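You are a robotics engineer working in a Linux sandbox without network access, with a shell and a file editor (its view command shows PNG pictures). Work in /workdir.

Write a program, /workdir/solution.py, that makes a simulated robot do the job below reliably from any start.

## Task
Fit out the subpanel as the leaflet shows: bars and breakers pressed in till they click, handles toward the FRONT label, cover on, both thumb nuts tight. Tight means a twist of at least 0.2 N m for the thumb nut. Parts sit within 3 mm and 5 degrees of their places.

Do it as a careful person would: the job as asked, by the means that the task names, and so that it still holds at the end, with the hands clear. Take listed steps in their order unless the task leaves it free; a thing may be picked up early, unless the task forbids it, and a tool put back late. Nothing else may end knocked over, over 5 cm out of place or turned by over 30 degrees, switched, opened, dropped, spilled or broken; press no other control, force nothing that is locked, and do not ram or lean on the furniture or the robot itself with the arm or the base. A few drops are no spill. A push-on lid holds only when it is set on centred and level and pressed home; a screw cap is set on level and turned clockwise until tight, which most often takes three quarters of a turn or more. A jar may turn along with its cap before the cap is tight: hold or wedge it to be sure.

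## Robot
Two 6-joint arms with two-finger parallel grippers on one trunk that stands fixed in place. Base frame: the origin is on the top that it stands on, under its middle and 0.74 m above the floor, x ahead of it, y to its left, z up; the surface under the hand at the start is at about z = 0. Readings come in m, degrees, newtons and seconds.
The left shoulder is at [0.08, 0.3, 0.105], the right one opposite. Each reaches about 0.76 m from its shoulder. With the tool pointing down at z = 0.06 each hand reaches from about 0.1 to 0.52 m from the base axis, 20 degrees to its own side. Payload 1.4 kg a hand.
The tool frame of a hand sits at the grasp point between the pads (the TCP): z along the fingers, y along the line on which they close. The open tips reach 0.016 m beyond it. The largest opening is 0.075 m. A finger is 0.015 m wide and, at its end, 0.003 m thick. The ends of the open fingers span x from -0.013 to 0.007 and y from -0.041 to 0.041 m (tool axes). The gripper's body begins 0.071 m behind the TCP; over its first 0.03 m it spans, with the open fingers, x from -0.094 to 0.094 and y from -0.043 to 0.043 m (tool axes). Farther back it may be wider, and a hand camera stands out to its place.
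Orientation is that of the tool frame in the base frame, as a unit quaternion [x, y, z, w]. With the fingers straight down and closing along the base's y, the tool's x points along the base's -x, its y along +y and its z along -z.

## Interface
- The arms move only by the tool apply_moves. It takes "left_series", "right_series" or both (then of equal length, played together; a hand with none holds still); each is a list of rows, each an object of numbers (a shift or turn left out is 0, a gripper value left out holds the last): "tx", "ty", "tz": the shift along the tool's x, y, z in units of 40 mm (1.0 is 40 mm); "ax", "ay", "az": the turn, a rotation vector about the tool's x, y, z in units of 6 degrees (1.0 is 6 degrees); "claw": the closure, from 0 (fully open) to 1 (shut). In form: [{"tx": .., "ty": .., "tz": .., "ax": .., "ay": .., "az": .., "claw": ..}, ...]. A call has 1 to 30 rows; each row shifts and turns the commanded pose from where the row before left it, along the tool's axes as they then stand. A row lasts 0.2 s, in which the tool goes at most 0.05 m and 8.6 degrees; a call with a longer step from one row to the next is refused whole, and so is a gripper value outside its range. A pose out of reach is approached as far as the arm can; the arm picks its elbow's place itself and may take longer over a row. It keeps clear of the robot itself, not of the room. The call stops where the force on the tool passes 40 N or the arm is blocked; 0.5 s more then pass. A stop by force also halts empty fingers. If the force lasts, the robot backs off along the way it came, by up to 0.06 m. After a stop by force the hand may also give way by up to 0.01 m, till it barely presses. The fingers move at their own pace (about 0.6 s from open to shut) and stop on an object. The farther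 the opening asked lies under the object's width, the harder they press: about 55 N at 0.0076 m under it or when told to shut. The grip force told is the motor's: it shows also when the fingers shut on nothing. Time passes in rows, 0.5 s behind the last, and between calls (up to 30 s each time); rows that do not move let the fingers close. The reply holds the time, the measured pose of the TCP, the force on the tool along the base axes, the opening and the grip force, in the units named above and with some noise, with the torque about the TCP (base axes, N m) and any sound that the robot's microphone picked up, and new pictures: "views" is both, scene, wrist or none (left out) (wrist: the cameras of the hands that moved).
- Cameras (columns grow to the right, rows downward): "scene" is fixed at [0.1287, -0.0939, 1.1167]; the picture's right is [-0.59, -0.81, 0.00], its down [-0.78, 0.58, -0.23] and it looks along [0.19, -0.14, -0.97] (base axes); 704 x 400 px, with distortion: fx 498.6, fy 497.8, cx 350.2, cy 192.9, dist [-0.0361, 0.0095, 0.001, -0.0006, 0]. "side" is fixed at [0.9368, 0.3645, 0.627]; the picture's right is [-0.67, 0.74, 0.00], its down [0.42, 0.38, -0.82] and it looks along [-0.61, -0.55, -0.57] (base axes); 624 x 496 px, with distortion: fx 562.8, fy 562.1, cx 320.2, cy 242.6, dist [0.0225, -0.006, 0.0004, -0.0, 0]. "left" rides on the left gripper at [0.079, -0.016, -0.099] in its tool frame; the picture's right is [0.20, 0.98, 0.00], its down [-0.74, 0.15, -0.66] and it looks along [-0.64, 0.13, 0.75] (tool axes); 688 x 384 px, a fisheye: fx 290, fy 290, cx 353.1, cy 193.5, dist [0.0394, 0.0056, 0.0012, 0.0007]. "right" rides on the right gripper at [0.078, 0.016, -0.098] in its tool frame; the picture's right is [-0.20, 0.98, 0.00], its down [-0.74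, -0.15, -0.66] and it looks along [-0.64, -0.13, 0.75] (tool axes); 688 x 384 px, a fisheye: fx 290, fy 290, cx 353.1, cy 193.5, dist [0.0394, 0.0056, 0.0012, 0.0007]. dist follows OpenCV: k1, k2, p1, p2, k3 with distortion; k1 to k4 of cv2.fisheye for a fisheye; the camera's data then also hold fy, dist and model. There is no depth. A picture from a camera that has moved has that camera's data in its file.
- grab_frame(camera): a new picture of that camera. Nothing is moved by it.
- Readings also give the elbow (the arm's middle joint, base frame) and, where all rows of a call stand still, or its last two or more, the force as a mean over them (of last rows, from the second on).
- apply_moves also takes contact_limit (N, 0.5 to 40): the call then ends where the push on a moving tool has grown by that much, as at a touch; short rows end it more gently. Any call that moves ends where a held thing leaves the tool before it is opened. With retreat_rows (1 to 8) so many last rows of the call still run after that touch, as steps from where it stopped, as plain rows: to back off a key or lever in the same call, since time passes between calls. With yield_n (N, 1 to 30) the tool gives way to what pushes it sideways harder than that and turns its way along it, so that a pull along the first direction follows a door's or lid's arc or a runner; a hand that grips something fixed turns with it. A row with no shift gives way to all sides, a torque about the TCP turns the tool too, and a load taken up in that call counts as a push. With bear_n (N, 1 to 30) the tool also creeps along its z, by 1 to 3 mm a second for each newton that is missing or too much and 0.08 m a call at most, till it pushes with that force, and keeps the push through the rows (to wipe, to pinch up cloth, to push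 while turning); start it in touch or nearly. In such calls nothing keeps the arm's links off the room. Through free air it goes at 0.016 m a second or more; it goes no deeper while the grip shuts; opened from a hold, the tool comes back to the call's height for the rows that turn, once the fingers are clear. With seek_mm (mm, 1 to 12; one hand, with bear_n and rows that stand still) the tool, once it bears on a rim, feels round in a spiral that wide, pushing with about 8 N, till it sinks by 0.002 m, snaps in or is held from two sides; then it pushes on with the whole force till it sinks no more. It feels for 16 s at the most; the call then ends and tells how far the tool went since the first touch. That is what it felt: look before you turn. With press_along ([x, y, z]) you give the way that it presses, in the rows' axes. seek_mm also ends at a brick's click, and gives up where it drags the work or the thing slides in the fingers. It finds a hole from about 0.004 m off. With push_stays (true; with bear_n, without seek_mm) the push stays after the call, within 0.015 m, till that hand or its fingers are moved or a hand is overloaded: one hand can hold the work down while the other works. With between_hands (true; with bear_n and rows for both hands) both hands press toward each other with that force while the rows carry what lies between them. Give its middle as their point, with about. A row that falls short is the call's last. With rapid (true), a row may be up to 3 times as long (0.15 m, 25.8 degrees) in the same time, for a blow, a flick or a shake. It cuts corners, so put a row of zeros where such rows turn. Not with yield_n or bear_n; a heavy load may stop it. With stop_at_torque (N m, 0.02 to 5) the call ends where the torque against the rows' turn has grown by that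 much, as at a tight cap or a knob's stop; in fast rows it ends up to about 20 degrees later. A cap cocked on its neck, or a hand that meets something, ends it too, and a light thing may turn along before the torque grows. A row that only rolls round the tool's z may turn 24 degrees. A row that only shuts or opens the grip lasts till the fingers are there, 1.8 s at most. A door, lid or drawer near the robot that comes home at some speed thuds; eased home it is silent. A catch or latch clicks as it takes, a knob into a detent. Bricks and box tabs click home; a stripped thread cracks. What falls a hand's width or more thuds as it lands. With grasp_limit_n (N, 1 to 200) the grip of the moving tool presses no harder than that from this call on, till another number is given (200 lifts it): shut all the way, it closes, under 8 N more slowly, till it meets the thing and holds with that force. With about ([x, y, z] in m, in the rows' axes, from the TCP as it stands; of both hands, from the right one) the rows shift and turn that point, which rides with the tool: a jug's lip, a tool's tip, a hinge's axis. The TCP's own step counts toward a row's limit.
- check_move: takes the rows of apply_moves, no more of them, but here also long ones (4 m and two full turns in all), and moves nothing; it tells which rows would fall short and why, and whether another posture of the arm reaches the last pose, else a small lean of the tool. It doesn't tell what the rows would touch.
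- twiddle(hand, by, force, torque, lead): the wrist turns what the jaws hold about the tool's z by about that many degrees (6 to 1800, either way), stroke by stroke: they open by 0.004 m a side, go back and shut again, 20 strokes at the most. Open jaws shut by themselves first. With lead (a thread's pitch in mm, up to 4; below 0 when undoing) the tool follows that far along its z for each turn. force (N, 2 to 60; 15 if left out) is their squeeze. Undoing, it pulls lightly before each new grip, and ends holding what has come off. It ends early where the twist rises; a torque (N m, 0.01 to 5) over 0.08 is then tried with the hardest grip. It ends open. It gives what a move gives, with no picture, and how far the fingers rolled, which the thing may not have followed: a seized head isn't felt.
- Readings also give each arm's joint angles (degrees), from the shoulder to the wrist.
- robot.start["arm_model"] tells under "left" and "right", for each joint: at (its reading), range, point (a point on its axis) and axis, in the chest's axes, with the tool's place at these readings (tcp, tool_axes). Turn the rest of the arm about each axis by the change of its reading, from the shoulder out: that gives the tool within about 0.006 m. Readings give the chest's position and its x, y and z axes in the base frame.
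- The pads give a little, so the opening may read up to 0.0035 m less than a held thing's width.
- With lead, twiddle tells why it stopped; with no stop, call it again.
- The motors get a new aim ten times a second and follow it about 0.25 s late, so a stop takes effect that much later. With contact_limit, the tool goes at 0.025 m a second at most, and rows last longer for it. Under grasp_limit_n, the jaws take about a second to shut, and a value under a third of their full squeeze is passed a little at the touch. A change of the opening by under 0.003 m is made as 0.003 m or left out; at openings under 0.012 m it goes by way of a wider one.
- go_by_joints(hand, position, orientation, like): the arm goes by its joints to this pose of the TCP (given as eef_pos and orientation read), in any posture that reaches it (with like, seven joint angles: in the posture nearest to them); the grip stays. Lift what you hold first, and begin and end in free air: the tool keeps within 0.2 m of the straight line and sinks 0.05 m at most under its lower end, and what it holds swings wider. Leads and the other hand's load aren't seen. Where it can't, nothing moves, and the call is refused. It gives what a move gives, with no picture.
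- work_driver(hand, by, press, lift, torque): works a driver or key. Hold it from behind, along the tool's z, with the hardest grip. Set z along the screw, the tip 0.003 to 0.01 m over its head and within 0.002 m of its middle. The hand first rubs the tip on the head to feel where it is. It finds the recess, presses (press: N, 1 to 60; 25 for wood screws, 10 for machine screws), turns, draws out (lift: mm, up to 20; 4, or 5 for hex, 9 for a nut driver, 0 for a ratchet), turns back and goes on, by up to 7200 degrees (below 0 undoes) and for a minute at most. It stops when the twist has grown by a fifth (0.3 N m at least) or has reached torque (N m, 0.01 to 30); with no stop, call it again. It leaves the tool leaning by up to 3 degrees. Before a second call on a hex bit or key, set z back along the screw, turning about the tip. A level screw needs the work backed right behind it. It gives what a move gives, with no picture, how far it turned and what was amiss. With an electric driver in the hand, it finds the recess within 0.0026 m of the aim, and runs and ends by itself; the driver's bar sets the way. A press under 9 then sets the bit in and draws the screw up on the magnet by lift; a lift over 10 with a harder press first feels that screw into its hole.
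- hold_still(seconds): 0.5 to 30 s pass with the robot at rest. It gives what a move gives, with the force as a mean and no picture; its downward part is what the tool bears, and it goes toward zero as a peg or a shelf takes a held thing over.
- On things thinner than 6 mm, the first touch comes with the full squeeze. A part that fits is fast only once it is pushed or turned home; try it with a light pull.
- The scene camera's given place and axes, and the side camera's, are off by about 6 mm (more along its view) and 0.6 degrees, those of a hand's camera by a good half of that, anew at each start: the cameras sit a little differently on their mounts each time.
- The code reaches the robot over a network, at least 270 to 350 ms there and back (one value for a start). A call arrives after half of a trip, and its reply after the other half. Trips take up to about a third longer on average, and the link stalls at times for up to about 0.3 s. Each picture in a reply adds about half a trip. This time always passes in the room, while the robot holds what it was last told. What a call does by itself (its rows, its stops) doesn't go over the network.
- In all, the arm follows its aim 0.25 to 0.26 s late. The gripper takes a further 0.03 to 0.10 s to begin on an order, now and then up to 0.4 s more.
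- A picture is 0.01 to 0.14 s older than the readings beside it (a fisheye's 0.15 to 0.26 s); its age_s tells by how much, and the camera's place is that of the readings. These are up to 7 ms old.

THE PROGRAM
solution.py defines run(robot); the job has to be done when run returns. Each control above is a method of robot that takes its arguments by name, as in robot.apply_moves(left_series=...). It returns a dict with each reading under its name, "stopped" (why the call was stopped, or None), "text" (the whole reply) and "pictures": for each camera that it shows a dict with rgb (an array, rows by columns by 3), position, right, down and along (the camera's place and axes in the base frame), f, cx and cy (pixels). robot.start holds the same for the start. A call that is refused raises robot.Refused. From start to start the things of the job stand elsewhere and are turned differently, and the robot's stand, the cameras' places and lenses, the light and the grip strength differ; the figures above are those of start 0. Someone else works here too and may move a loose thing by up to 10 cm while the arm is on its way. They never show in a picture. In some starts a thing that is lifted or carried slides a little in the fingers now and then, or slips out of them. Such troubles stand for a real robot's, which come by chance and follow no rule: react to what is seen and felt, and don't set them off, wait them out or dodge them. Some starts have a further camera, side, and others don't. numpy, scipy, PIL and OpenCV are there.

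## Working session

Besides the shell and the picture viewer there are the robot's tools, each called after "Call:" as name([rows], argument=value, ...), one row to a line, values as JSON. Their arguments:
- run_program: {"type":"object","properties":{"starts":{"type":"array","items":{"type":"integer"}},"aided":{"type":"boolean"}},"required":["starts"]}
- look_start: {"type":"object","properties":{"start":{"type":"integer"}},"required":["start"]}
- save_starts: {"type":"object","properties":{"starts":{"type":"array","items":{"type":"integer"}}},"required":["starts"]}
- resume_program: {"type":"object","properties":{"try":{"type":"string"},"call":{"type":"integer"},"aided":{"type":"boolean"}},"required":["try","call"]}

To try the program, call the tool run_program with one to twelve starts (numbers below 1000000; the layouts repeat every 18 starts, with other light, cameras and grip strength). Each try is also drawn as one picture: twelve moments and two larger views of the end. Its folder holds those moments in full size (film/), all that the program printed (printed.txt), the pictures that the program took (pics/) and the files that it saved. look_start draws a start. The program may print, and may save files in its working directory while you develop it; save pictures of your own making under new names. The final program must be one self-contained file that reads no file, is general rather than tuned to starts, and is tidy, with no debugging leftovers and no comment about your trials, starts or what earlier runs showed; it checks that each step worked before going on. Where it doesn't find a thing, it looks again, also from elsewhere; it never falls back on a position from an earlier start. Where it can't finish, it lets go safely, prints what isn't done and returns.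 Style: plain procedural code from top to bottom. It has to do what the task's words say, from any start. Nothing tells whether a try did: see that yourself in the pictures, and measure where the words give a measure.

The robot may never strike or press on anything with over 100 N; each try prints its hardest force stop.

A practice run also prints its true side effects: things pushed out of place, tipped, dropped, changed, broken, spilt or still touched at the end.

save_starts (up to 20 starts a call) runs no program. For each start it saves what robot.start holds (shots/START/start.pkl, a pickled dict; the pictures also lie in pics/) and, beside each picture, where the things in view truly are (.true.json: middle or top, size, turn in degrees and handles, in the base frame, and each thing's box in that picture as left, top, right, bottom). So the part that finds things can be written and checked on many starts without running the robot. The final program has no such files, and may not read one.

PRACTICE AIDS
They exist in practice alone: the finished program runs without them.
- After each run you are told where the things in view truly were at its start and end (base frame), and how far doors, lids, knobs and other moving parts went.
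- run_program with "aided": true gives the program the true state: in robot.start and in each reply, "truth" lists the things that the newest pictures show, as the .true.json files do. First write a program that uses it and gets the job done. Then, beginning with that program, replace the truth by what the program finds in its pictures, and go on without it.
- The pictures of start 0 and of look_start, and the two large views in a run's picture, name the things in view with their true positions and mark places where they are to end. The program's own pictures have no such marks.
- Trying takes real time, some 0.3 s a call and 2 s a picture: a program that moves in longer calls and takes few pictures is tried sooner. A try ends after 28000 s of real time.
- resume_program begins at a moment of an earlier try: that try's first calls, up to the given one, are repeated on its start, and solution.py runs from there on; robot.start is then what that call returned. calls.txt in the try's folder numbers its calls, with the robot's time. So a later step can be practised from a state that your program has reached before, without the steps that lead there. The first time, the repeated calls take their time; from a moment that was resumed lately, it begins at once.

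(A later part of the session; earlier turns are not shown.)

```bash
cd /workdir && cat src/50_room.py
```

```text
# ---------------------------------------------------------------- room to move in

CELL = 0.002
MAP_CORNER = np.array([-0.3, -0.9])
MAP_SIZE = (560, 860)
room = {"fixed": np.zeros(MAP_SIZE, np.float32), "calibrated": False, "surveyed": False,
        "ground": [],  # places where things have been seen to stand
        "shunned": [],  # places where setting a part down has failed
        "in vain": [],  # places where a look found nothing
        "refuted": []}  # kinds and places of finds that a closer look did not bear out


def cells(points):
    """Map indices under points."""
    index = np.rint(np.nan_to_num((points[..., :2] - MAP_CORNER) / CELL)).astype(int)
    return np.clip(index[..., 0], 0, MAP_SIZE[0] - 1), np.clip(index[..., 1], 0, MAP_SIZE[1] - 1)


def draw_blocks(blocks):
    """Height map of convex blocks, each given by its corners."""
    heights = np.zeros(MAP_SIZE, np.float32)
    for corners in sorted(blocks, key=lambda c: c[:, Z].max()):
        footprint = cv2.convexHull(np.rint((corners[:, :2] - MAP_CORNER)[:, ::-1] / CELL * 16).astype(np.int32))
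        cv2.fillConvexPoly(heights, footprint, float(corners[:, Z].max()), shift=4)
    return heights


def pillar(place, radius, height):
    """The corners of a round block."""
    return np.c_[circle(radius, 12) + place, np.full(12, height)]


def widen(heights, radius):
    size = 2 * round(radius / CELL) + 1
    return cv2.dilate(heights, cv2.getStructuringElement(cv2.MORPH_ELLIPSE, (size, size)))


def map_things(without=None):
    """The heights of the known things."""
    blocks = []
    for thing in things:
        if thing is not without and not thing["lost"] and not is_held(thing):
            pose = where(thing)
            blocks += [transform(pose, s["points"]) for s in thing["shape"]["solids"]]
    return draw_blocks(blocks)


def height_map(without=None):
    """The heights of all that stands on the table."""
    return np.maximum(room["fixed"], map_things(without))


def is_held(thing):
    return any(arm["holds"] is thing for arm in arms.values())


def hand_points(hand, width):
    """Points, in the tool frame, on the fingers, the gripper's body, its motor and its camera."""
    depths = [section[0] for section in FINGER_SECTIONS]
    points = []
    for z in (15.9, 10, 3, -4, -11, -18, -25, -32, -39, -45):
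        x0, x1, y0, y1 = (np.interp(-z, np.negative(depths), [section[i][j] for section in FINGER_SECTIONS])
                          for i in (1, 2) for j in (0, 1))
        rim = [(x, y1) for x in np.linspace(x0, x1, int((x1 - x0) / 18) + 2)] + [(x0, y0)] * (z < -20)
        points += [(x, s * (500 * width + y), z) for x, y in rim for s in (-1, 1)]
    points += [(x, s * (500 * width + y), -51)
               for x in (-96, -87, -78, -69, -45, -20, 7) for y in (3, 13, 24) for s in (-1, 1)]
    points += itertools.product((-94, -41, 12), np.linspace(-45, 45, 7), (-71,))
    points += itertools.product((-94, -60), (-45, 0, 45), (-101,))
    points += [(a - 44, b, z) for a, b in circle(38, 8) for z in (-130, -165, -200)]
    points += itertools.product((66, 98), -16 * SIDE[hand] + np.array([-15, 15]), (-88, -122))
    points += [(x, -10 * SIDE[hand], -104) for x in (15, 40)]
    return np.array(points) / 1000


def part_points(shape):
    """Points spread along a shape's longer edges."""
    points = []
    for a, b in shape["edges"]:
        if norm(b - a) > 0.008:
            points += list(np.linspace(a, b, int(norm(b - a) / 0.02) + 2))
    return np.array(points)[np.unique(np.round(np.array(points) / 0.008), axis=0, return_index=True)[1]]


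def load_points(arm, width):
    """Points, in the tool frame, on a hand and on what it holds."""
    part = arm["holds"]
    held = transform(part["pose"], part_points(part["shape"])) if part else np.zeros((0, 3))
    return np.r_[hand_points(arm["hand"], width), held]


def headroom(heights, poses, points):
    """For each pose, the least height of the points over what is under them."""
    placed = transform(poses, points)
    return (placed[..., Z] - heights[cells(placed)]).min(-1)


def arm_headroom(arm, joints, heights):
    """The same for the forearm and the wrist."""
    chain = links(arm["hand"], joints)
    elbow, wrist, hand = (chain[k][..., :3, 3] for k in (2, 3, 4))
    placed = np.stack([hand, wrist, (2 * wrist + elbow) / 3, (wrist + 2 * elbow) / 3], -2)
    outside = norm(placed[..., :2] - shoulder(arm["hand"])[:2], axis=-1) > 0.12
    return np.where(outside, placed[..., Z] - 0.045 - heights[cells(placed)], 1.0).min(-1)


def self_clearance(arm, joints, points):
    """How much farther the hand's points are from the upper arm and the shoulder than the robot demands."""
    chain = links(arm["hand"], joints)
    x, y, z = np.moveaxis(transform(inv(chain[1]) @ chain[-1], points), -1, 0)
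    along = np.clip(z, 0, UPPER_ARM)
    return (np.sqrt(x * x + y * y + (z - along) ** 2) - 0.058 + 0.2 * np.minimum(along, 0.1)).min(-1)


def raised(arm, pose, rise):
    """Joint readings with the tool so much higher, leaning outward only as far as it must; None if it can't be."""
    outward = pose[:2, 3] - shoulder(arm["hand"])[:2]
    heading = spin(Z, np.degrees(np.arctan2(outward[1], outward[0])))
    leans = heading @ spin(Y, -np.arange(0.0, min(60, 1 + 900 * rise), 1.5)) @ inv(heading)
    joints = joints_for(arm, shift(*pose[:3, 3] + (0, 0, rise)) @ leans @ shift(*-pose[:3, 3]) @ pose)
    fine = np.flatnonzero(room_in_joints(joints) > (1.5 if rise else -2))
    return joints[fine[0]] if len(fine) else None


def between(start, end, step=0.015, turn=4.0):
    """Poses along the straight way from one pose to another, without the first."""
    distance, angle = apart(start, end)
    twist = to_twist(inv(start) @ end)
    count = int(max(distance / step, angle / turn)) + 1
    return np.array([start @ from_twist(twist * k / count) for k in range(1, count + 1)])


def swing(start, end):
    """Joint readings along the straight way between two of them."""
    return np.linspace(start, end, int((np.abs(end - start) / (2, 2, 2, 4, 4, 6)).max()) + 2)


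def room_along(arm, way, heights, points):
    """The least room that the arm and its load have on a way."""
    return min(headroom(heights, tool_at(arm, way), points).min(), arm_headroom(arm, way, heights).min(),
               0.015 + self_clearance(arm, way, points).min())


def column(arm, pose, rise):
    """Joint readings for the tool ever higher over a pose, from this rise on, as far as the joints allow."""
    steps = (raised(arm, pose, height) for height in np.arange(rise, 0.36, 0.015))
    return list(itertools.takewhile(lambda joints: joints is not None, steps))


def level_way(arm, up, down, heights, points):
    """A way up one column, straight across and down the other, as low as is safe; with the room on it."""
    levels = [tool_at(arm, np.array(steps))[:, Z, 3] for steps in (up, down)]
    best, best_room = None, -np.inf
    for level in np.arange(min(levels[0][0], levels[1][0]), 0.4, 0.015):
        i, j = (np.abs(steps - level).argmin() for steps in levels)
        across = swing(up[i], down[j])
        spare = room_along(arm, across, heights, points)
        if spare > best_room:
            best, best_room = [*up[:i], *across, *down[:j][::-1]], spare
        if best_room > 0.02:
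            break
    return best, best_room


def detour(arm, up, down, heights, points):
    """The same by way of a posture aside, for where something tall is in the way."""
    middle = (up[0] + down[0]) / 2
    middle[1:5] = 5, 90, 55, 0
    asides = middle + np.random.default_rng(0).uniform(-1, 1, (100, 6)) * (35, 30, 35, 30, 25, 40)
    best, best_room = None, -np.inf
    for aside in asides[(room_in_joints(asides) > 3) & (tool_at(arm, asides)[:, Z, 3] < 0.35)]:
        if best_room < min(0.02, room_along(arm, aside[None], heights, points)):
            rooms = [[min(room_along(arm, swing(joints, aside), heights, points), 0.021) for joints in steps[::2]]
                     for steps in (up, down)]
            i, j = (2 * np.argmax(spares) for spares in rooms)
            if min(map(max, rooms)) > best_room:
                best = [*up[:i], *swing(up[i], aside), *swing(aside, down[j]), *down[:j][::-1]]
                best_room = min(map(max, rooms))
    return best, best_room


def find_way(arm, goal, rise=0.0):
    """Joint readings that take the tool up, across and down to so much above a goal; None if no way is clear."""
    up, down = column(arm, where(arm), 0.0), column(arm, goal, rise)
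    heights, points = height_map(), load_points(arm, arm["width"])
    for margin, planner in itertools.product((0.016, 0.006), (level_way, detour)) if up and down else ():
        way, spare = planner(arm, up, down, widen(heights, margin), points)
        if spare > 0.004:
            return np.array(way[1:])
    return None
```

```bash
cd /workdir && cat src/75_planning.py src/90_main.py
```

```text
# ---------------------------------------------------------------- planning
# A part goes to its seat at once where one grasp suits both ends. Else it is first set down, turned,
# tipped up or nearer, as often as it takes.

BAR_CORNER = np.array([0.04, 0.0049, 0.0])
BAR_PITCH, BAR_ROLL = 7, 20
SKEWS = np.array([0.0, -6, 6, -12, 12, -18, 18])
PINCH = shift(z=0.011)  # where the fingertips bear, in the tool frame
STOP_COST = 1.2
PLAYS = (0.008, 0.012, 0.017)  # how much wider than a part the fingers may open where there is little room


def is_due(part):
    """Whether a part belongs to the leaflet's first unfinished step."""
    step = min(seat["step"] for seat in seats if not seat["done"])
    return any(seat["kind"] == part["kind"] and seat["step"] == step for seat in seats)


def tipped(goal, pitch, roll, inset=(0, 0, 0), yaw=0.0):
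    """A bar's pose in the enclosure, tipped about its leading corner, which lies so far inside and over its place."""
    signs = goal["corner"]
    corner = BAR_CORNER * signs
    return (goal["seat"]["pose"] @ shift(*corner + np.multiply(inset, (0, 0, 1) - signs))
            @ spin(Z, yaw * signs[X] * signs[Y]) @ spin(Y, pitch * signs[X]) @ spin(X, -roll * signs[Y])
            @ shift(*-corner) @ goal["turn"])


def way_in(goal):
    """Poses in the enclosure through which a part has to pass."""
    pose, kind = goal["pose"], goal["seat"]["kind"]
    if kind in BARS:
        return [pose, *(tipped(goal, BAR_PITCH, BAR_ROLL, (0.003, 0.003, rise)) for rise in (0, 0.02))]
    if kind == "nut":
        return [shift(z=0.025) @ pose, *(pose @ spin(Z, -np.arange(30.0, 121, 30)))]
    return [pose, shift(z=0.06 if kind in PAINT else 0.03) @ pose]


def seat_goals(part):
    """The open seats for a part, each with every turn in which it may sit there.

    A bar may go in with either end first; the signs of its leading corner say which. That corner faces the breakers.
    """
    turns = {"nut": range(0, 360, 30), "brass": (0, 180), "silver": (0, 180)}.get(part["kind"], (0,))
    if part["kind"] == "cover":
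        turns = (180 * ((inv(where(enclosure())) @ where(part))[X, X] < 0),)
    return [{"seat": seat, "turn": spin(Z, turn), "pose": seat["pose"] @ spin(Z, turn),
             "corner": np.array([end, -np.sign(seat["pose"][Y, 3]), 0.0])}
            for seat in seats if seat["kind"] == part["kind"] and not seat["part"]
            for turn in turns for end in ((1, -1) if part["kind"] in BARS else (1,))]


def resting_places(part):
    """Poses in which a part could be set down: on free spots among places where things have been seen to stand."""
    ground = np.array(room["ground"] + [shoulder(hand)[:2] for hand in SIDE])
    table = widen(draw_blocks([np.c_[ground, np.ones(len(ground))]]), 0.03) > 0
    clearance = cv2.distanceTransform((table & (height_map(part) == 0)).astype(np.uint8), cv2.DIST_L2, 5) * CELL
    spots = places_around((0.33, 0), (0.2, 0.7), 0.01)
    reach = reach_to(spots)
    merits = np.minimum(clearance[cells(spots)], 0.09) - norm(spots - where(part)[:2, 3], axis=1) / 20
    merits[(clearance[cells(spots)] < part["shape"]["radius"] + 0.008) | (reach < 0.15) | (reach > 0.45)] = -1
    for other in loose_parts():
        merits[(norm(spots - where(other)[:2, 3], axis=1) < 0.13) & is_due(other) & (not is_due(part))] = -1
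    for spot in room["shunned"]:
        merits[norm(spots - spot, axis=1) < 0.04] = -1
    chosen = []
    while len(chosen) < 30 and merits.max() > -1:
        chosen.append(spots[merits.argmax()])
        merits[norm(spots - chosen[-1], axis=1) < 0.045] = -1
    return np.array([shift(*spot) @ spin(Z, yaw) @ stance for spot in chosen for yaw in range(0, 360, 20)
                     for stance in STANCES[part["kind"]]]).reshape(-1, 4, 4)


def obstacles(part):
    """Height maps with ever wider margins, each with the cost of cutting into it."""
    heights = height_map(part)
    maps = [(widen(heights, margin), price) for margin, price in ((0.003, np.inf), (0.007, 0.8), (0.014, 0.3))]
    return maps + [(widen(heights * (heights > 0.2), 0.04), 2.0)]


def tool_costs(arm, poses, points, maps, elbow_room=0.015):
    """What it costs to have the hand at these poses: more where it is cramped, infinite where it can't be."""
    costs = np.where(np.abs(poses[:, Z, Y]) < 0.35, np.arccos(np.clip(-poses[:, Z, Z], -1, 1)) / 2, np.inf)
    costs[poses[:, Z, 3] + (poses[:, Z, :3] @ points.T).min(1) < 0.001] = np.inf
    fine = np.flatnonzero(np.isfinite(costs))
    if len(fine):
        joints = joints_for(arm, poses[fine])
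        spare = room_in_joints(joints)
        costs[fine] += np.where(spare > 1.5, 0.008 * np.maximum(12 - spare, 0) ** 2, np.inf)
        fine, joints = fine[spare > 1.5], joints[spare > 1.5]
        spare = self_clearance(arm, joints, points) - elbow_room
        costs[fine] += np.where(spare > 0, 70 * np.maximum(0.02 - spare, 0), np.inf)
        for heights, price in maps:
            gaps = np.minimum(headroom(heights, poses[fine], points), arm_headroom(arm, joints, heights))
            costs[fine[gaps < 0.001]] += price
    return costs


def table_costs(arm, grasp, poses, maps):
    """What it costs to take up or set down a part at each of these poses with a grasp."""
    tools, points = poses @ grasp["pose"], hand_points(arm["hand"], grasp["opening"])
    return tool_costs(arm, tools.reshape(-1, 4, 4), points, maps).reshape(tools.shape[:-2])


def seat_costs(arm, grasp, goals, maps):
    """What it costs to put a part into each of these seats with a grasp."""
    if not grasp["final"] or not goals:
        return np.full(len(goals), np.inf)
    poses = where(enclosure()) @ np.array([way_in(goal) for goal in goals])
    points = hand_points(arm["hand"], grasp["width"])
    costs = tool_costs(arm, poses.reshape(-1, 4, 4) @ grasp["pose"], points[points[:, Z] < -0.03], maps, -0.005)
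    reach = norm(poses[:, 0, :2, 3] - shoulder(arm["hand"])[:2], axis=1)
    tried = [penalty(goal["seat"], arm, grasp) for goal in goals]
    return costs.reshape(len(goals), -1).max(1) + 2 * np.abs(reach - 0.25) + tried + 1.5 * grasp["steep"]


def penalty(subject, arm, grasp):
    """What speaks against an arm and a grasp, where they have failed with this part or seat before."""
    return sum(0.3 + 0.6 * (number == grasp["number"]) for hand, number in subject["failures"] if hand == arm["hand"])


def skewed(grasp):
    """The grasp, and the same with the fingers leaning sideways, which reaches farther."""
    return grasp["pose"] @ PINCH @ spin(X, SKEWS) @ shift(z=-np.abs(SKEWS) * 1e-4) @ inv(PINCH)


def is_thin(grasp):
    """Whether shutting the fingers rolls a part into line with them."""
    return grasp["width"] < 0.02


def leaning(part, poses, lean):
    """Poses on the table in which a part is tipped by so much, and drops back when it is let go."""
    poses = poses @ shift(*part["shape"]["middle"]) @ spin(Y, lean) @ shift(*-part["shape"]["middle"])
    return shift(z=-transform(poses, part["shape"]["points"])[..., Z].min(-1)) @ poses


def prospects(part, maps, at_once):
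    """What is left to do with a part: from each way of holding it, with or without a stop, and from each stop.

    The hand can't turn a nut by a whole quarter on the table, so a nut may be let go a little short of its stance.
    """
    goals = seat_goals(part)
    ways = [(arm, grasp) for arm in arms.values() for grasp in GRASPS[part["kind"]] if grasp["final"] or not at_once]
    places = np.zeros((0, 4, 4)) if at_once else resting_places(part)
    leans = np.array([0, -15, 15] if part["kind"] == "nut" else [0])
    stops = np.concatenate([leaning(part, places, lean) for lean in leans])
    resting = np.array([table_costs(arm, grasp, stops, maps) for arm, grasp in ways])
    onward = seating = np.array([seat_costs(arm, grasp, goals, maps).min(initial=np.inf) for arm, grasp in ways])
    for _ in range(4):
        from_places = (resting[:, :len(places)] + onward[:, None]).min(0)
        from_stops = (STOP_COST + from_places + np.abs(leans)[:, None] / 30).ravel()
        stopping = (resting + from_stops).min(1, initial=np.inf)
        onward = np.minimum(seating, stopping)
    return {"ways": ways, "seating": seating, "stopping": stopping, "stops": stops, "from stops": from_stops}


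def plan_for(part, at_once):
    """The cheapest way to begin with a part: the arm, the grasp, how the fingers lean and, for a nut, the side."""
    maps = obstacles(part)
    ahead = prospects(part, maps, at_once)
    sides = spin(Z, np.arange(0.0, 360, 15 if part["kind"] == "nut" else 360))
    totals = []
    for (arm, grasp), seating, stopping in zip(ahead["ways"], ahead["seating"], ahead["stopping"]):
        straight = (is_thin(grasp) | (np.abs(SKEWS) < 10)) & is_due(part)
        taking = table_costs(arm, {**grasp, "pose": skewed(grasp)}, where(part) @ sides[:, None], maps)
        totals.append(taking + np.abs(SKEWS) / 12 + 2 * penalty(part, arm, grasp) + 0.3 * is_parked(arm)
                      + np.where(straight, min(seating, stopping), stopping))
    way, side, skew = np.unravel_index(np.argmin(totals), np.shape(totals))
    arm, grasp = ahead["ways"][way]
    return {"cost": np.min(totals), "part": part, "arm": arm, "grasp": grasp, "approach": skewed(grasp)[skew],
            "side": sides[side]}


def makeshifts(part, arm, grasp, play, maps, random):
    """Ways to begin with a part, by a grasp that is shifted, leaned and narrowed at random, that all but fit."""
    shape, grasp = part["shape"], {**grasp, "opening": min(grasp["width"] + play, 0.075)}
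    changes = random.normal(size=(4, 200)) * random.random(200)
    x, z, tilt, skew = changes * np.c_[[shape["radius"] / 2, shape["radius"] / 3, 20, 35 if is_thin(grasp) else 12]]
    pinches = grasp["pose"] @ PINCH @ shift(x, 0, z) @ spin(Y, tilt)
    hold = depths_inside(shape, transform(pinches, np.outer((-1, 1), (0, grasp["width"] / 2 - 0.003, 0)))).min(1)
    poses, points = pinches @ spin(X, skew) @ inv(PINCH), hand_points(arm["hand"], grasp["opening"])
    tools = where(part) @ poses
    costs = tool_costs(arm, tools, points, maps[3:]) + penalty(part, arm, grasp) + norm(changes, axis=0) / 2
    for k in np.flatnonzero(np.isfinite(costs) & (hold > -0.001)):
        gap, wide_gap = (min(headroom(heights, tools[k, None], points)[0], 0.002) for heights, _ in maps[:2])
        clear = -depths_inside(shape, transform(poses[k], points)).max()
        if clear > 0.004 and gap > -0.004:
            comfort = 400 * min(hold[k], 0.003) + 500 * gap + 100 * max(wide_gap, -0.015) + 300 * min(clear, 0.008)
            yield {"cost": costs[k] - comfort, "part": part, "arm": arm, "grasp": grasp, "approach": poses[k],
                   "side": np.eye(4)}


def makeshift_plan(parts):
    """The plan for one of these parts where they are so hemmed in that no proper grasp fits; or None."""
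    plans = []
    for part in parts:
        random, maps = np.random.default_rng(len(part["failures"]) + len(room["refuted"])), obstacles(part)
        ahead, maps = prospects(part, maps, at_once=False), [(height_map(part), 0.0), *maps]
        for ((arm, grasp), stopping), play in itertools.product(zip(ahead["ways"], ahead["stopping"]), PLAYS):
            if np.isfinite(stopping):
                plans += [{**plan, "cost": plan["cost"] + stopping / 4}
                          for plan in makeshifts(part, arm, grasp, play, maps, random)]
    return min(plans, key=lambda plan: plan["cost"], default=None)


def choose_plan(parts):
    """The plan to follow next for one of these parts; None if no hand can get at any of them."""
    for at_once, limit in ((True, STOP_COST + 0.3), (False, np.inf)):
        best = min((plan_for(part, at_once) for part in parts), key=lambda plan: plan["cost"], default=None)
        if best and best["cost"] < limit:
            return best
    return None


def grasp_in_use(arm):
    """The grasp as the part truly lies in the fingers; it is final only if it is close to one that is."""
    pose = inv(arm["holds"]["pose"])
    misses = [np.hypot(*np.divide(apart(pose, grasp["pose"]), (0.008, 14))) for grasp in GRASPS[arm["holds"]["kind"]]]
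    nearest = GRASPS[arm["holds"]["kind"]][np.argmin(misses)]
    return {**nearest, "pose": pose, "final": nearest["final"] and min(misses) < 1}


def choose_goal(arm):
    """Where to take the held part: a seat with its turn, or else a pose on the table."""
    part, grasp = arm["holds"], grasp_in_use(arm)
    goals, maps = seat_goals(part) if is_due(part) else [], obstacles(part)
    costs = seat_costs(arm, grasp, goals, maps)
    if costs.min(initial=np.inf) > STOP_COST:
        ahead = prospects(part, maps, at_once=False)
        goals += [{"seat": None, "pose": stop} for stop in ahead["stops"]]
        costs = np.r_[costs, table_costs(arm, grasp, ahead["stops"], maps) + np.minimum(ahead["from stops"], 50)]
    if np.isfinite(costs.min(initial=np.inf)):
        return goals[costs.argmin()]
    return {"seat": None, "pose": part["taken from"]}


# ---------------------------------------------------------------- the job

PATIENCE = 24  # moves in a row that may pass without a part getting into its seat


def next_plan():
    """A plan for a part that has fallen onto others, for one that is due, or for one that stands in its way."""
    fallen = [part for part in loose_parts() if part["fallen"]]
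    due = [part for part in loose_parts() if is_due(part)]
    others = [part for part in loose_parts() if not is_due(part) and part["kind"] != "cover"]
    near = [part for part in others if any(apart(where(part), where(d))[0] < 0.11 for d in due)]
    return choose_plan(fallen) or makeshift_plan(fallen) or choose_plan(due) or choose_plan(near) or makeshift_plan(due)


def deliver(robot, arm):
    """Take the held part to its seat, or set it down so that it is easier to fetch for that."""
    goal = choose_goal(arm)
    if not goal["seat"]:
        set_down(robot, arm, goal["pose"])
        return
    tries = len(goal["seat"]["failures"])
    goal["aside"] = shift(*circle(0.001 * (tries > 1), 7)[3 * tries % 7])  # in case the camera keeps erring one way
    goal["seat"]["failures"].append((arm["hand"], grasp_in_use(arm)["number"]))
    if goal["seat"]["kind"] == "nut":
        start_nut(robot, arm, goal)
        tighten(robot, arm, goal["seat"])
    else:
        fit_in(robot, arm, goal)


def advance(robot):
    """Do the next thing that the job needs."""
    if not room["surveyed"] or not enclosure():
        survey(robot)
    if not enclosure():
        raise Setback("the enclosure is not found")
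    loose_nuts = [seat for seat in seats if seat["part"] and not seat["done"]]
    if loose_nuts:
        tighten(robot, return_to_nut(robot, loose_nuts[0]), loose_nuts[0])
        return
    if not any(arm["holds"] for arm in arms.values()):
        plan = next_plan()
        if plan is None:
            for part in filter(is_due, loose_parts()):
                refute(part)
            room["surveyed"] = False
            raise Setback("no part that is due is found within reach")
        pick(robot, plan)
    deliver(robot, next(arm for arm in arms.values() if arm["holds"]))


def draw_back(robot):
    """Get the hands clear of whatever they were working on."""
    for arm in arms.values():
        if not is_parked(arm):
            move(robot, arm, arm["joints"], load=UNLOADED)
            if not arm["holds"]:
                send(robot, arm, [], claw=claw_for(arm["width"] + 0.012), still=2, grasp_limit_n=FULL_GRIP)
            lift(robot, arm, max(0.02, 0.13 - where(arm)[Z, 3]))
            if arm["holds"]:
                look(robot, arm, [arm["holds"]])


def attempt(robot, action, *arguments):
    """Carry out an action and tell whether it went through."""
    try:
        action(robot, *arguments)
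    except (Setback, ValueError, robot.Refused) as trouble:
        print("Setback:", trouble)
        return False
    return True


def work(robot):
    idle = 0
    while idle < PATIENCE and not all(seat["done"] for seat in seats):
        done = sum(seat["done"] for seat in seats)
        if not attempt(robot, advance):
            attempt(robot, draw_back)
        idle = 0 if sum(seat["done"] for seat in seats) > done else idle + 1


def run(robot):
    set_up(robot.start)
    seats[:] = list_seats()
    room["fixed"] = np.full(MAP_SIZE, UNSEEN_HEIGHT, np.float32)
    for hand, arm in arms.items():
        sight(robot.start["pictures"][hand], cameras[hand], arm)
    work(robot)
    for arm in arms.values():
        if arm["holds"]:
            attempt(robot, set_down, arm, arm["holds"]["taken from"])
        attempt(robot, park, arm)
    undone = [seat["kind"] for seat in seats if not seat["done"]]
    print("Not done: " + ", ".join(undone) if undone else "The subpanel is fitted out.")
```

```bash
cd /workdir && cat src/80_handling.py
```

```text
# ---------------------------------------------------------------- picking up and setting down

FULL_GRIP = 200


def refute(thing):
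    """Give up a thing that is not as it seemed, and be slower to believe in its like at that place."""
    room["refuted"].append((thing["kind"], where(thing)[:2, 3]))
    lose(thing)


def confirm(robot, arm, wanted):
    """Look, and make sure that these things are where they are thought to be."""
    for _ in range(2):
        picture, fits = look(robot, arm, wanted)
        strays = [thing for thing, fit in zip(wanted, fits) if not (fit and fit["good"])]
        if not strays:
            return picture
    if strays[0] is enclosure():
        room["surveyed"] = False
    elif not is_held(strays[0]) and not strays[0]["seated"]:
        if strays[0]["kind"] not in PAINT:
            recognise(picture, cameras[arm["hand"]], strays[0])
        refute(strays[0])
    raise Setback(f"the {strays[0]['kind']} part is not seen where it should be")


def settle_on(robot, arm, goal):
    """Go down the last stretch to a pose. If the arm comes to rest off it, go down again and allow for that."""
    aim = goal
    for tries in range(3):
        glide(robot, arm, aim, 0.006, load=UNLOADED)
        miss = (where(arm) - goal)[:3, 3]
        if norm(miss) > 0.012:
            break
        if norm(miss / (0.0035, 0.0035, 0.0035 if miss[Z] < 0 else 0.002)) < 1 + tries / 2:
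            return
        aim = shift(*-0.8 * miss) @ aim
        if norm(miss[:2]) > 0.0025 or miss[Z] < 0:
            hover(robot, arm, aim, 0.012)
    raise Setback("the fingers did not get round the part")


def close_on(robot, arm, part, grasp):
    """Shut the fingers on a part, which centres it between them, and check by their opening that they have it."""
    send(robot, arm, [], claw=1.0, still=2, grasp_limit_n=FULL_GRIP)
    if not -0.005 < arm["width"] - grasp["width"] < 0.004:
        refute(part)
        raise Setback(f"the fingers did not close on the {part['kind']} part as they should")
    twist = to_twist(inv(where(arm) @ PINCH) @ where(part) @ grasp["pose"] @ PINCH)
    pose = PINCH @ from_twist(twist * (1, 0, 1, not is_thin(grasp), 1, 0)) @ inv(grasp["pose"] @ PINCH)
    part["taken from"] = where(part)
    part.pop("fell at", None)
    roll = 0.7 if part["kind"] in BARS else 1.5 + abs(np.degrees(twist[3])) / 3
    reset_frame(part, arm, pose, about_tcp(pose, 1.5, 0.4, 1.5, roll, 2, 0.4))
    arm.update(holds=part, grasp=grasp, latched=False)


def open_up(robot, arm, gap, parent=None):
    """Let go; the part then rests on the table, or in its parent."""
    part, arm["holds"] = arm["holds"], None
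    reset_frame(part, parent, inv(where(parent)) @ where(part), spread(1.5, 1.5, 1.5, 1.5, 1.5, 1.5))
    send(robot, arm, [], claw=claw_for(arm["width"] + gap), still=2, grasp_limit_n=FULL_GRIP)


def lookalikes(part):
    """A bar's or a nut's pose, and then the others in which it would look much the same from afar."""
    pose, middle = where(part), shift(*part["shape"]["middle"])
    poses = pose @ middle @ spin(X, np.arange(0, 360, 180 if part["kind"] == "nut" else 90)) @ inv(middle)
    poses = poses @ spin(Z, 180 * (poses[:, Z, Y] < -0.7))
    if part["kind"] == "nut":
        stances = np.r_[STANCES["nut"][:2], spin(Z, np.arange(0, 360, 20)) @ STANCES["nut"][2]]
        poses = np.r_[poses, shift(*(pose @ middle)[:2, 3]) @ stances]
    lowest = transform(poses, part["shape"]["points"])[..., Z].min(1)
    return shift(z=lowest[0] - lowest) @ poses


def truer_pose(picture, camera, part):
    """A pose of a bar or a nut that the picture bears out clearly better than the one believed; or None."""
    poses, evidence = lookalikes(part), []
    for pose in poses:
        prior = on_table(pose, 2.5, 0.01 if is_round(part["kind"], pose) else 4) + spread(1.5, 1.5, 1.5, 0.7, 0.7, 0.7)
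        fit = fit_pose(picture, scenery(camera, [part]), part, inv(where(camera)) @ pose, prior)
        evidence.append(fit["count"] * (fit["support"] - 0.45) if fit else 0)
    evidence[0] = max(8, evidence[0] + 8, 1.22 * evidence[0])
    return poses[np.argmax(evidence)] if np.argmax(evidence) else None


def recognise(picture, camera, part):
    """Make sure, from close by, of a breaker's colour and the way its handle points, and of which side is up.

    A bar on end shows too little for that. At every third try the fingers are left to tell.
    """
    kind, pose = part["kind"], None
    on_end = kind in BARS and abs(where(part)[Z, X]) > 0.9
    if kind in PAINT:
        kind, turn = identify(compare(picture, camera, [part]), kind, relative(part, camera)[0])
        pose = where(part) @ spin(Z, turn) if (kind, turn) != (part["kind"], 0) else None
    elif kind != "cover" and not on_end and len(part["failures"]) % 3:
        pose = truer_pose(picture, camera, part)
    if pose is not None:
        part.update(kind=kind, shape=SHAPES[kind])
        reset_frame(part, None, pose, on_table(pose, 3, 0.01 if is_round(kind, pose) else 5) + part["fallen"] * TUMBLED)
        raise Setback(f"the {kind} part is not of the colour, or not the way round, that it seemed")


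def pick(robot, plan):
    """Fetch a part as planned, looking at it from above, from near by and in the fingers."""
    arm, part, grasp = plan["arm"], plan["part"], plan["grasp"]
    part["failures"].append((arm["hand"], grasp["number"]))
    turn_frame(part, plan["side"])
    take_turn(robot, arm)
    goal = where(part) @ plan["approach"]
    clear = -headroom(widen(height_map(), 0.012), goal[None], hand_points(arm["hand"], grasp["opening"]))[0] + 0.012
    travel(robot, arm, goal, max(clear, 0.045), claw=claw_for(grasp["opening"]), grasp_limit_n=FULL_GRIP)
    recognise(confirm(robot, arm, [part]), cameras[arm["hand"]], part)
    aside = where(part)[:3, Z] * (0.01, 0.01, 0) * (not part["fallen"])  # clear of the shoulders of a part that lies
    aside -= goal[:3, Y] * (aside @ goal[:3, Y])
    for rise in (0.04, 0.018, 0.018, 0.018)[int(clear < 0.06):]:
        hover(robot, arm, shift(*aside) @ where(part) @ plan["approach"], rise)
        confirm(robot, arm, [part])
        if rise < 0.02 and norm((where(arm) - where(part) @ plan["approach"])[:2, 3] - aside[:2]) < 0.005:
            break
    settle_on(robot, arm, where(part) @ plan["approach"])
    close_on(robot, arm, part, grasp)
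    lift(robot, arm, 0.03)
    look(robot, arm, [part])
    part.update(failures=[], fallen=False)


def hover(robot, arm, goal, rise):
    """Move the tool straight to so much above a pose."""
    joints = raised(arm, goal, rise)
    if joints is None:
        raise Setback("a pose is out of reach")
    move(robot, arm, joints, 0.012)


def rest_on_table(part):
    """Take it that a part which was let go has settled into the stance nearest to its pose."""
    pose = where(part)
    stance = max(STANCES[part["kind"]], key=lambda s: s[Z, :3] @ pose[Z, :3])
    pose = levelled(pose, stance)
    reset_frame(part, None, pose, on_table(pose, 2, 0.01 if is_round(part["kind"], pose) else 3))


def set_down(robot, arm, pose):
    """Set the held part on the table in this pose and check that it stays so."""
    part = arm["holds"]
    room["shunned"].append(pose[:2, 3])
    travel(robot, arm, pose @ inv(part["pose"]), 0.025)
    look(robot, arm, [part])
    glide(robot, arm, shift(z=0.006) @ pose @ inv(part["pose"]), 0.008)
    glide(robot, arm, pose @ inv(part["pose"]), 0.004, load=2.5 * DOWNWARD)
    move(robot, arm, arm["joints"], load=UNLOADED)
    open_up(robot, arm, 0.018)
    rest_on_table(part)
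    lift(robot, arm, 0.04)
    room["shunned"].pop()
    confirm(robot, arm, [part])


# ---------------------------------------------------------------- fitting the parts in

def tool_for(arm, pose):
    """The tool's pose, or poses, that give the held part this pose in the enclosure."""
    return where(enclosure()) @ pose @ inv(arm["holds"]["pose"])


def offset_from(part, pose):
    """The twist from a pose in the enclosure to a part, in the enclosure's axes."""
    at = shift(*pose[:3, 3])
    return to_twist(inv(where(enclosure()) @ at) @ where(part) @ inv(pose) @ at)


def line_up(robot, arm, pose, rises, tolerance, slant=(0, 0)):
    """Bring the held part down over a pose in the enclosure, looking at both at each of these heights."""
    part = arm["holds"]
    stations = [shift(*np.multiply(slant, rise - rises[-1]), rise) for rise in rises]
    travel(robot, arm, tool_for(arm, shift(z=-rises[0]) @ stations[0] @ pose), rises[0])
    confirm(robot, arm, [part, enclosure()])
    for higher, station in zip(stations, stations[1:]):
        back = station + (higher - station) * min(1, 0.012 / (higher - station)[Z, 3])
        for tries in range(4):
            if tries:
                glide(robot, arm, tool_for(arm, back @ pose), 0.008)
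            goal = tool_for(arm, station @ pose)
            glide(robot, arm, goal, 0.005, contact_limit=22)
            if (where(arm) - goal)[Z, 3] > 0.007 or apart(where(arm), goal)[0] > 0.015:
                raise Setback(f"something is in the way of the {part['kind']} part")
            confirm(robot, arm, [part, enclosure()])
            miss = offset_from(part, station @ pose)
            if norm(miss[:2]) + part["shape"]["radius"] * abs(miss[5]) / 2 < tolerance * (1 + tries / 3):
                break


def bear_on(robot, arm, poses, force, point=(0, 0, 0), step=0.005):
    """Take the held part through poses in the enclosure while a point of it pushes with a force along its axes."""
    poses = np.reshape(poses, (-1, 4, 4))
    tools, base = tool_for(arm, poses), where(enclosure())
    force = np.tile(base[:3, :3] @ force, (len(poses), 1))
    levers = transform(base @ poses, [point])[:, 0] - tools[:, :3, 3]
    return move(robot, arm, joints_for(arm, tools), step, load=np.c_[force, np.cross(levers, force)], still=1)


def press_home(robot, arm, tool, forces):
    """Push down at a pose of the tool, harder and harder, till a click is heard."""
    for force in forces:
        if arm["latched"] or move(robot, arm, joints_for(arm, tool), 0.006, load=force * DOWNWARD, still=1)["stopped"]:
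            break
    move(robot, arm, joints_for(arm, tool), 0.008, load=3 * DOWNWARD)


def fit_breaker(robot, arm, goal):
    """Set a breaker on its blade, then press on its shoulders: fingers that still held it could lever it off again."""
    part, pose = arm["holds"], goal["pose"]
    line_up(robot, arm, goal["aside"] @ pose, (0.075, 0.06, 0.02), 0.0014)
    glide(robot, arm, tool_for(arm, goal["aside"] @ pose), 0.004, load=UNLOADED)
    for force in (4, 9, 14):
        bear_on(robot, arm, pose, (0, 0, -force))
        if offset_from(part, pose)[Z] < 0.0025:
            break
    else:
        raise Setback(f"the {part['kind']} breaker does not go onto its blade")
    bear_on(robot, arm, pose, (0, 0, -1))
    flip = 180 * (part["pose"][Y, Y] < 0)
    open_up(robot, arm, 0.008, enclosure())
    tool = where(enclosure()) @ pose @ shift(z=0.04 + FINGERTIP) @ spin(Z, flip) @ DOWN
    glide(robot, arm, tool, 0.004, load=UNLOADED)
    press_home(robot, arm, tool, (14, 22, 29, 36, 42, 48))


def fit_bar(robot, arm, goal):
    """The pockets leave no play, so one corner goes in first, is slid against their walls, and the rest follows."""
    pitch, roll, corner = BAR_PITCH, BAR_ROLL, transform(goal["turn"], BAR_CORNER * goal["corner"])
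    line_up(robot, arm, tipped(goal, pitch, roll, (0.0035, 0.003, 0)), (0.04, 0.02, 0.009), 0.0015)
    glide(robot, arm, tool_for(arm, tipped(goal, pitch, roll, (0.0035, 0.003, 0.0015))), 0.004, load=UNLOADED)
    stages = [([tipped(goal, pitch, roll, (0, 0.003, 0.002))], (4, 0, 1), corner),
              ([tipped(goal, pitch, roll, (0, 0.001, 0.001))], (2, 3.5, 3), corner),
              ([tipped(goal, pitch * k / 3, roll, (0, 0.001, 0.001)) for k in (2, 1)], (4, 2, 1.5), corner),
              ([tipped(goal, 0, roll, (0, 0.001, 0.001), yaw) for yaw in (0, 1, -0.5, 1, 0)], (4, 2, 3), corner / 2),
              ([tipped(goal, 0, 0.6 * roll, (0, 0, 0.001), yaw) for yaw in (0, -1, 0.7, -0.5)], (1, 4.5, 2), (0, 0, 0)),
              ([tipped(goal, 0, roll * k / 5) for k in (3, 2, 1, 0)], (1, 2.5, 6), (0, 0, 0))]
    for poses, force, point in stages:
        bear_on(robot, arm, poses, force * (goal["corner"] - (0, 0, 1)), point)
    press_home(robot, arm, tool_for(arm, goal["pose"]), (10, 16, 24))
    if not arm["latched"]:
        raise Setback(f"the {arm['holds']['kind']} bar did not click in")
    open_up(robot, arm, 0.009, enclosure())


def slant_past_shoulder(arm, pose):
    """How far the held part's way down to a pose must slant, for each unit of height, to miss the arm's shoulder."""
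    points = transform(where(enclosure()) @ pose, part_points(arm["holds"]["shape"])) - shoulder(arm["hand"])
    nearest = min(points[:, :2], key=norm)
    return nearest / norm(nearest) @ where(enclosure())[:2, :2] * np.clip((0.085 - norm(nearest)) / 0.04, 0, 0.8)


def fit_cover(robot, arm, goal):
    """Lower the cover over the studs and the breakers' noses, rocking it a little so that it doesn't jam."""
    part, pose = arm["holds"], goal["aside"] @ goal["pose"]
    line_up(robot, arm, pose, (0.05, 0.036, 0.02), 0.001, slant_past_shoulder(arm, pose))
    glide(robot, arm, tool_for(arm, shift(z=0.008) @ pose), 0.004, load=UNLOADED)
    rocking = [shift(z=0.004) @ pose @ spin(X, a) @ spin(Y, b / 2) @ spin(Z, (a + b) / 3) for a, b in circle(2, 6)]
    bear_on(robot, arm, [*rocking, *rocking, goal["pose"]], (0, 0, -3))
    if offset_from(part, goal["pose"])[Z] > 0.006:
        raise Setback("the cover does not go over its studs")
    move(robot, arm, arm["joints"], load=UNLOADED)
    open_up(robot, arm, 0.013, enclosure())
    reset_frame(part, enclosure(), goal["pose"], spread(1, 1, 1, 0.5, 0.3, 0.3))


def joined(shape, part, pose):
    """A shape with a part built into it."""
    return assemble(shape["solids"] + [solid(1000 * transform(pose, s["points"]), s["colour"]) for s in part["solids"]])


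def fit_in(robot, arm, goal):
    """Put the held part into its seat, let go, and look whether it sits there."""
    part, seat, pose = arm["holds"], goal["seat"], goal["pose"]
    {"cover": fit_cover, "brass": fit_bar, "silver": fit_bar}.get(seat["kind"], fit_breaker)(robot, arm, goal)
    lift(robot, arm, 0.04)
    look(robot, arm, [part, enclosure()])
    miss = offset_from(part, pose)
    astray = max(norm(miss[:3]) / 0.003, part["shape"]["radius"] * norm(miss[3:]) / 0.004) > 1
    if astray if seat["kind"] == "cover" else not arm["latched"]:
        raise Setback(f"the {part['kind']} part does not sit in its place")
    SHAPES["enclosure"] = joined(SHAPES["enclosure"], part["shape"], pose)
    seat.update(part=part, done=True)
    part["seated"] = True
    if seat["kind"] != "cover":
        enclosure()["shape"] = SHAPES["enclosure"]
        things[:] = [thing for thing in things if thing is not part]


# ---------------------------------------------------------------- the thumb nuts

NUT_GRASP = GRASPS["nut"][0]
NUT_PERCH = 0.0065  # how high over its seat a nut rests before its thread has taken


def around_stud(arm, seat, start, end):
    """Joint readings that roll the fingers round a nut, clockwise from above, between two angles of the last joint."""
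    axis = where(enclosure()) @ shift(*seat["pose"][:2, 3], seat["part"]["pose"][Z, 3])
    joints = joints_for(arm, axis @ spin(Z, np.arange(360.0, -360, -4)) @ NUT_GRASP["pose"])
    within = room_in_joints(joints) > 1
    if not within.any():
        raise Setback("a nut is out of reach")
    first = np.where(within, np.abs(joints[:, 5] - start), np.inf)[:90].argmin()
    return joints[first:first + max(np.argmax((joints[first:, 5] > end) | ~within[first:]), 1)]


def has_taken(robot, arm, perched):
    """Give the held nut a first turn on its stud, and try with a light pull whether its thread has taken."""
    bear_on(robot, arm, perched @ spin(Z, -np.arange(0.0, 121, 5)), (0, 0, -5), step=0.03)
    bear_on(robot, arm, shift(z=0.004) @ perched @ spin(Z, -120), (0, 0, 3))
    return offset_from(arm["holds"], perched)[Z] < 0.003


def start_nut(robot, arm, goal):
    """Set the held nut on its stud. Where it comes down on the stud's tip, tap around till it sinks lower."""
    nut, seat, pose = arm["holds"], goal["seat"], goal["pose"]
    line_up(robot, arm, pose, (0.045, 0.028, 0.016), 0.001)
    tip = np.inf
    for aside in [(0, 0), *circle(0.0013, 5), *circle(0.0024, 7)]:
        perched = shift(*aside, NUT_PERCH) @ pose
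        if tip < np.inf:
            lift(robot, arm, 0.006)
            glide(robot, arm, tool_for(arm, shift(z=0.014) @ perched), 0.02)
        glide(robot, arm, tool_for(arm, shift(z=-0.001) @ perched), 0.004, load=UNLOADED)
        bear_on(robot, arm, perched, (0, 0, -4))
        height = offset_from(nut, pose)[Z]
        if height < tip - 0.002:
            if has_taken(robot, arm, perched):
                break
            tip = height
    else:
        raise Setback("the nut did not take on its stud")
    height = offset_from(nut, pose)[Z]
    move(robot, arm, arm["joints"], load=UNLOADED)
    open_up(robot, arm, 0.012, enclosure())
    reset_frame(nut, enclosure(), seat["pose"] @ shift(z=height), spread(0.3, 0.3, 1, 0.3, 0.3, 0.01))
    nut["seated"], seat["part"] = True, nut


def return_to_nut(robot, seat):
    """Bring the open fingers of the better placed arm round a nut that is on its stud. Returns that arm."""
    nut = seat["part"]
    arm = min(arms.values(), key=lambda a: abs(norm(where(nut)[:2, 3] - shoulder(a["hand"])[:2]) - 0.27))
    take_turn(robot, arm)
    for rise in (0.04, 0.018):
        goal = tool_at(arm, around_stud(arm, seat, 0, 0)[0])
        travel(robot, arm, goal, rise, claw=claw_for(0.04), grasp_limit_n=FULL_GRIP)
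        confirm(robot, arm, [enclosure()])
        fit = look(robot, arm, [nut])[1][0]
        if not fit or fit["support"] < 0.25:
            seat["part"], nut["seated"] = None, False
            lose(nut)
            raise Setback("a nut is no longer on its stud")
    settle_on(robot, arm, tool_at(arm, around_stud(arm, seat, 0, 0)[0]))
    return arm


def twist_tight(robot, arm, stroke):
    """Go through a stroke in small steps, and tell whether the twist has grown to well over what counts as tight."""
    twists = [0.0]
    for joints in stroke:
        reply = move(robot, arm, joints, 0.01, load=2 * DOWNWARD, still=2)
        twists.append(reply[arm["hand"] + "_wrist_torque"][Z])
        if min(twists[-2:]) > 0.42 or min(twists[-5:]) > 0.3:
            return True
    return False


def tighten(robot, arm, seat):
    """Run a nut down its stud with a light grip, stroke by stroke; once it resists, twist it on with a hard one."""
    nut, resists = seat["part"], False
    for _ in range(30):
        move(robot, arm, around_stud(arm, seat, -100, arm["joints"][5])[::-1], 0.03)
        loosen(nut, spread(0.1, 0.1, 0.8, 0.1, 0.1, 0.01))
        confirm(robot, arm, [nut])
        stroke = around_stud(arm, seat, -100, 90)
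        send(robot, arm, [], claw=1.0, still=1, grasp_limit_n=FULL_GRIP if resists else 12)
        if resists:
            seat["done"] = twist_tight(robot, arm, stroke[1:13]) and offset_from(nut, seat["pose"])[Z] < 0.002
            resists = False
        else:
            resists = bool(move(robot, arm, stroke, 0.03, load=2 * DOWNWARD, stop_at_torque=0.12)["stopped"])
        if resists or seat["done"]:
            move(robot, arm, arm["joints"], load=UNLOADED)
        send(robot, arm, [], claw=claw_for(0.037), still=2, grasp_limit_n=FULL_GRIP)
        if seat["done"]:
            lift(robot, arm, 0.03)
            return
    raise Setback("a nut does not get tight")
```

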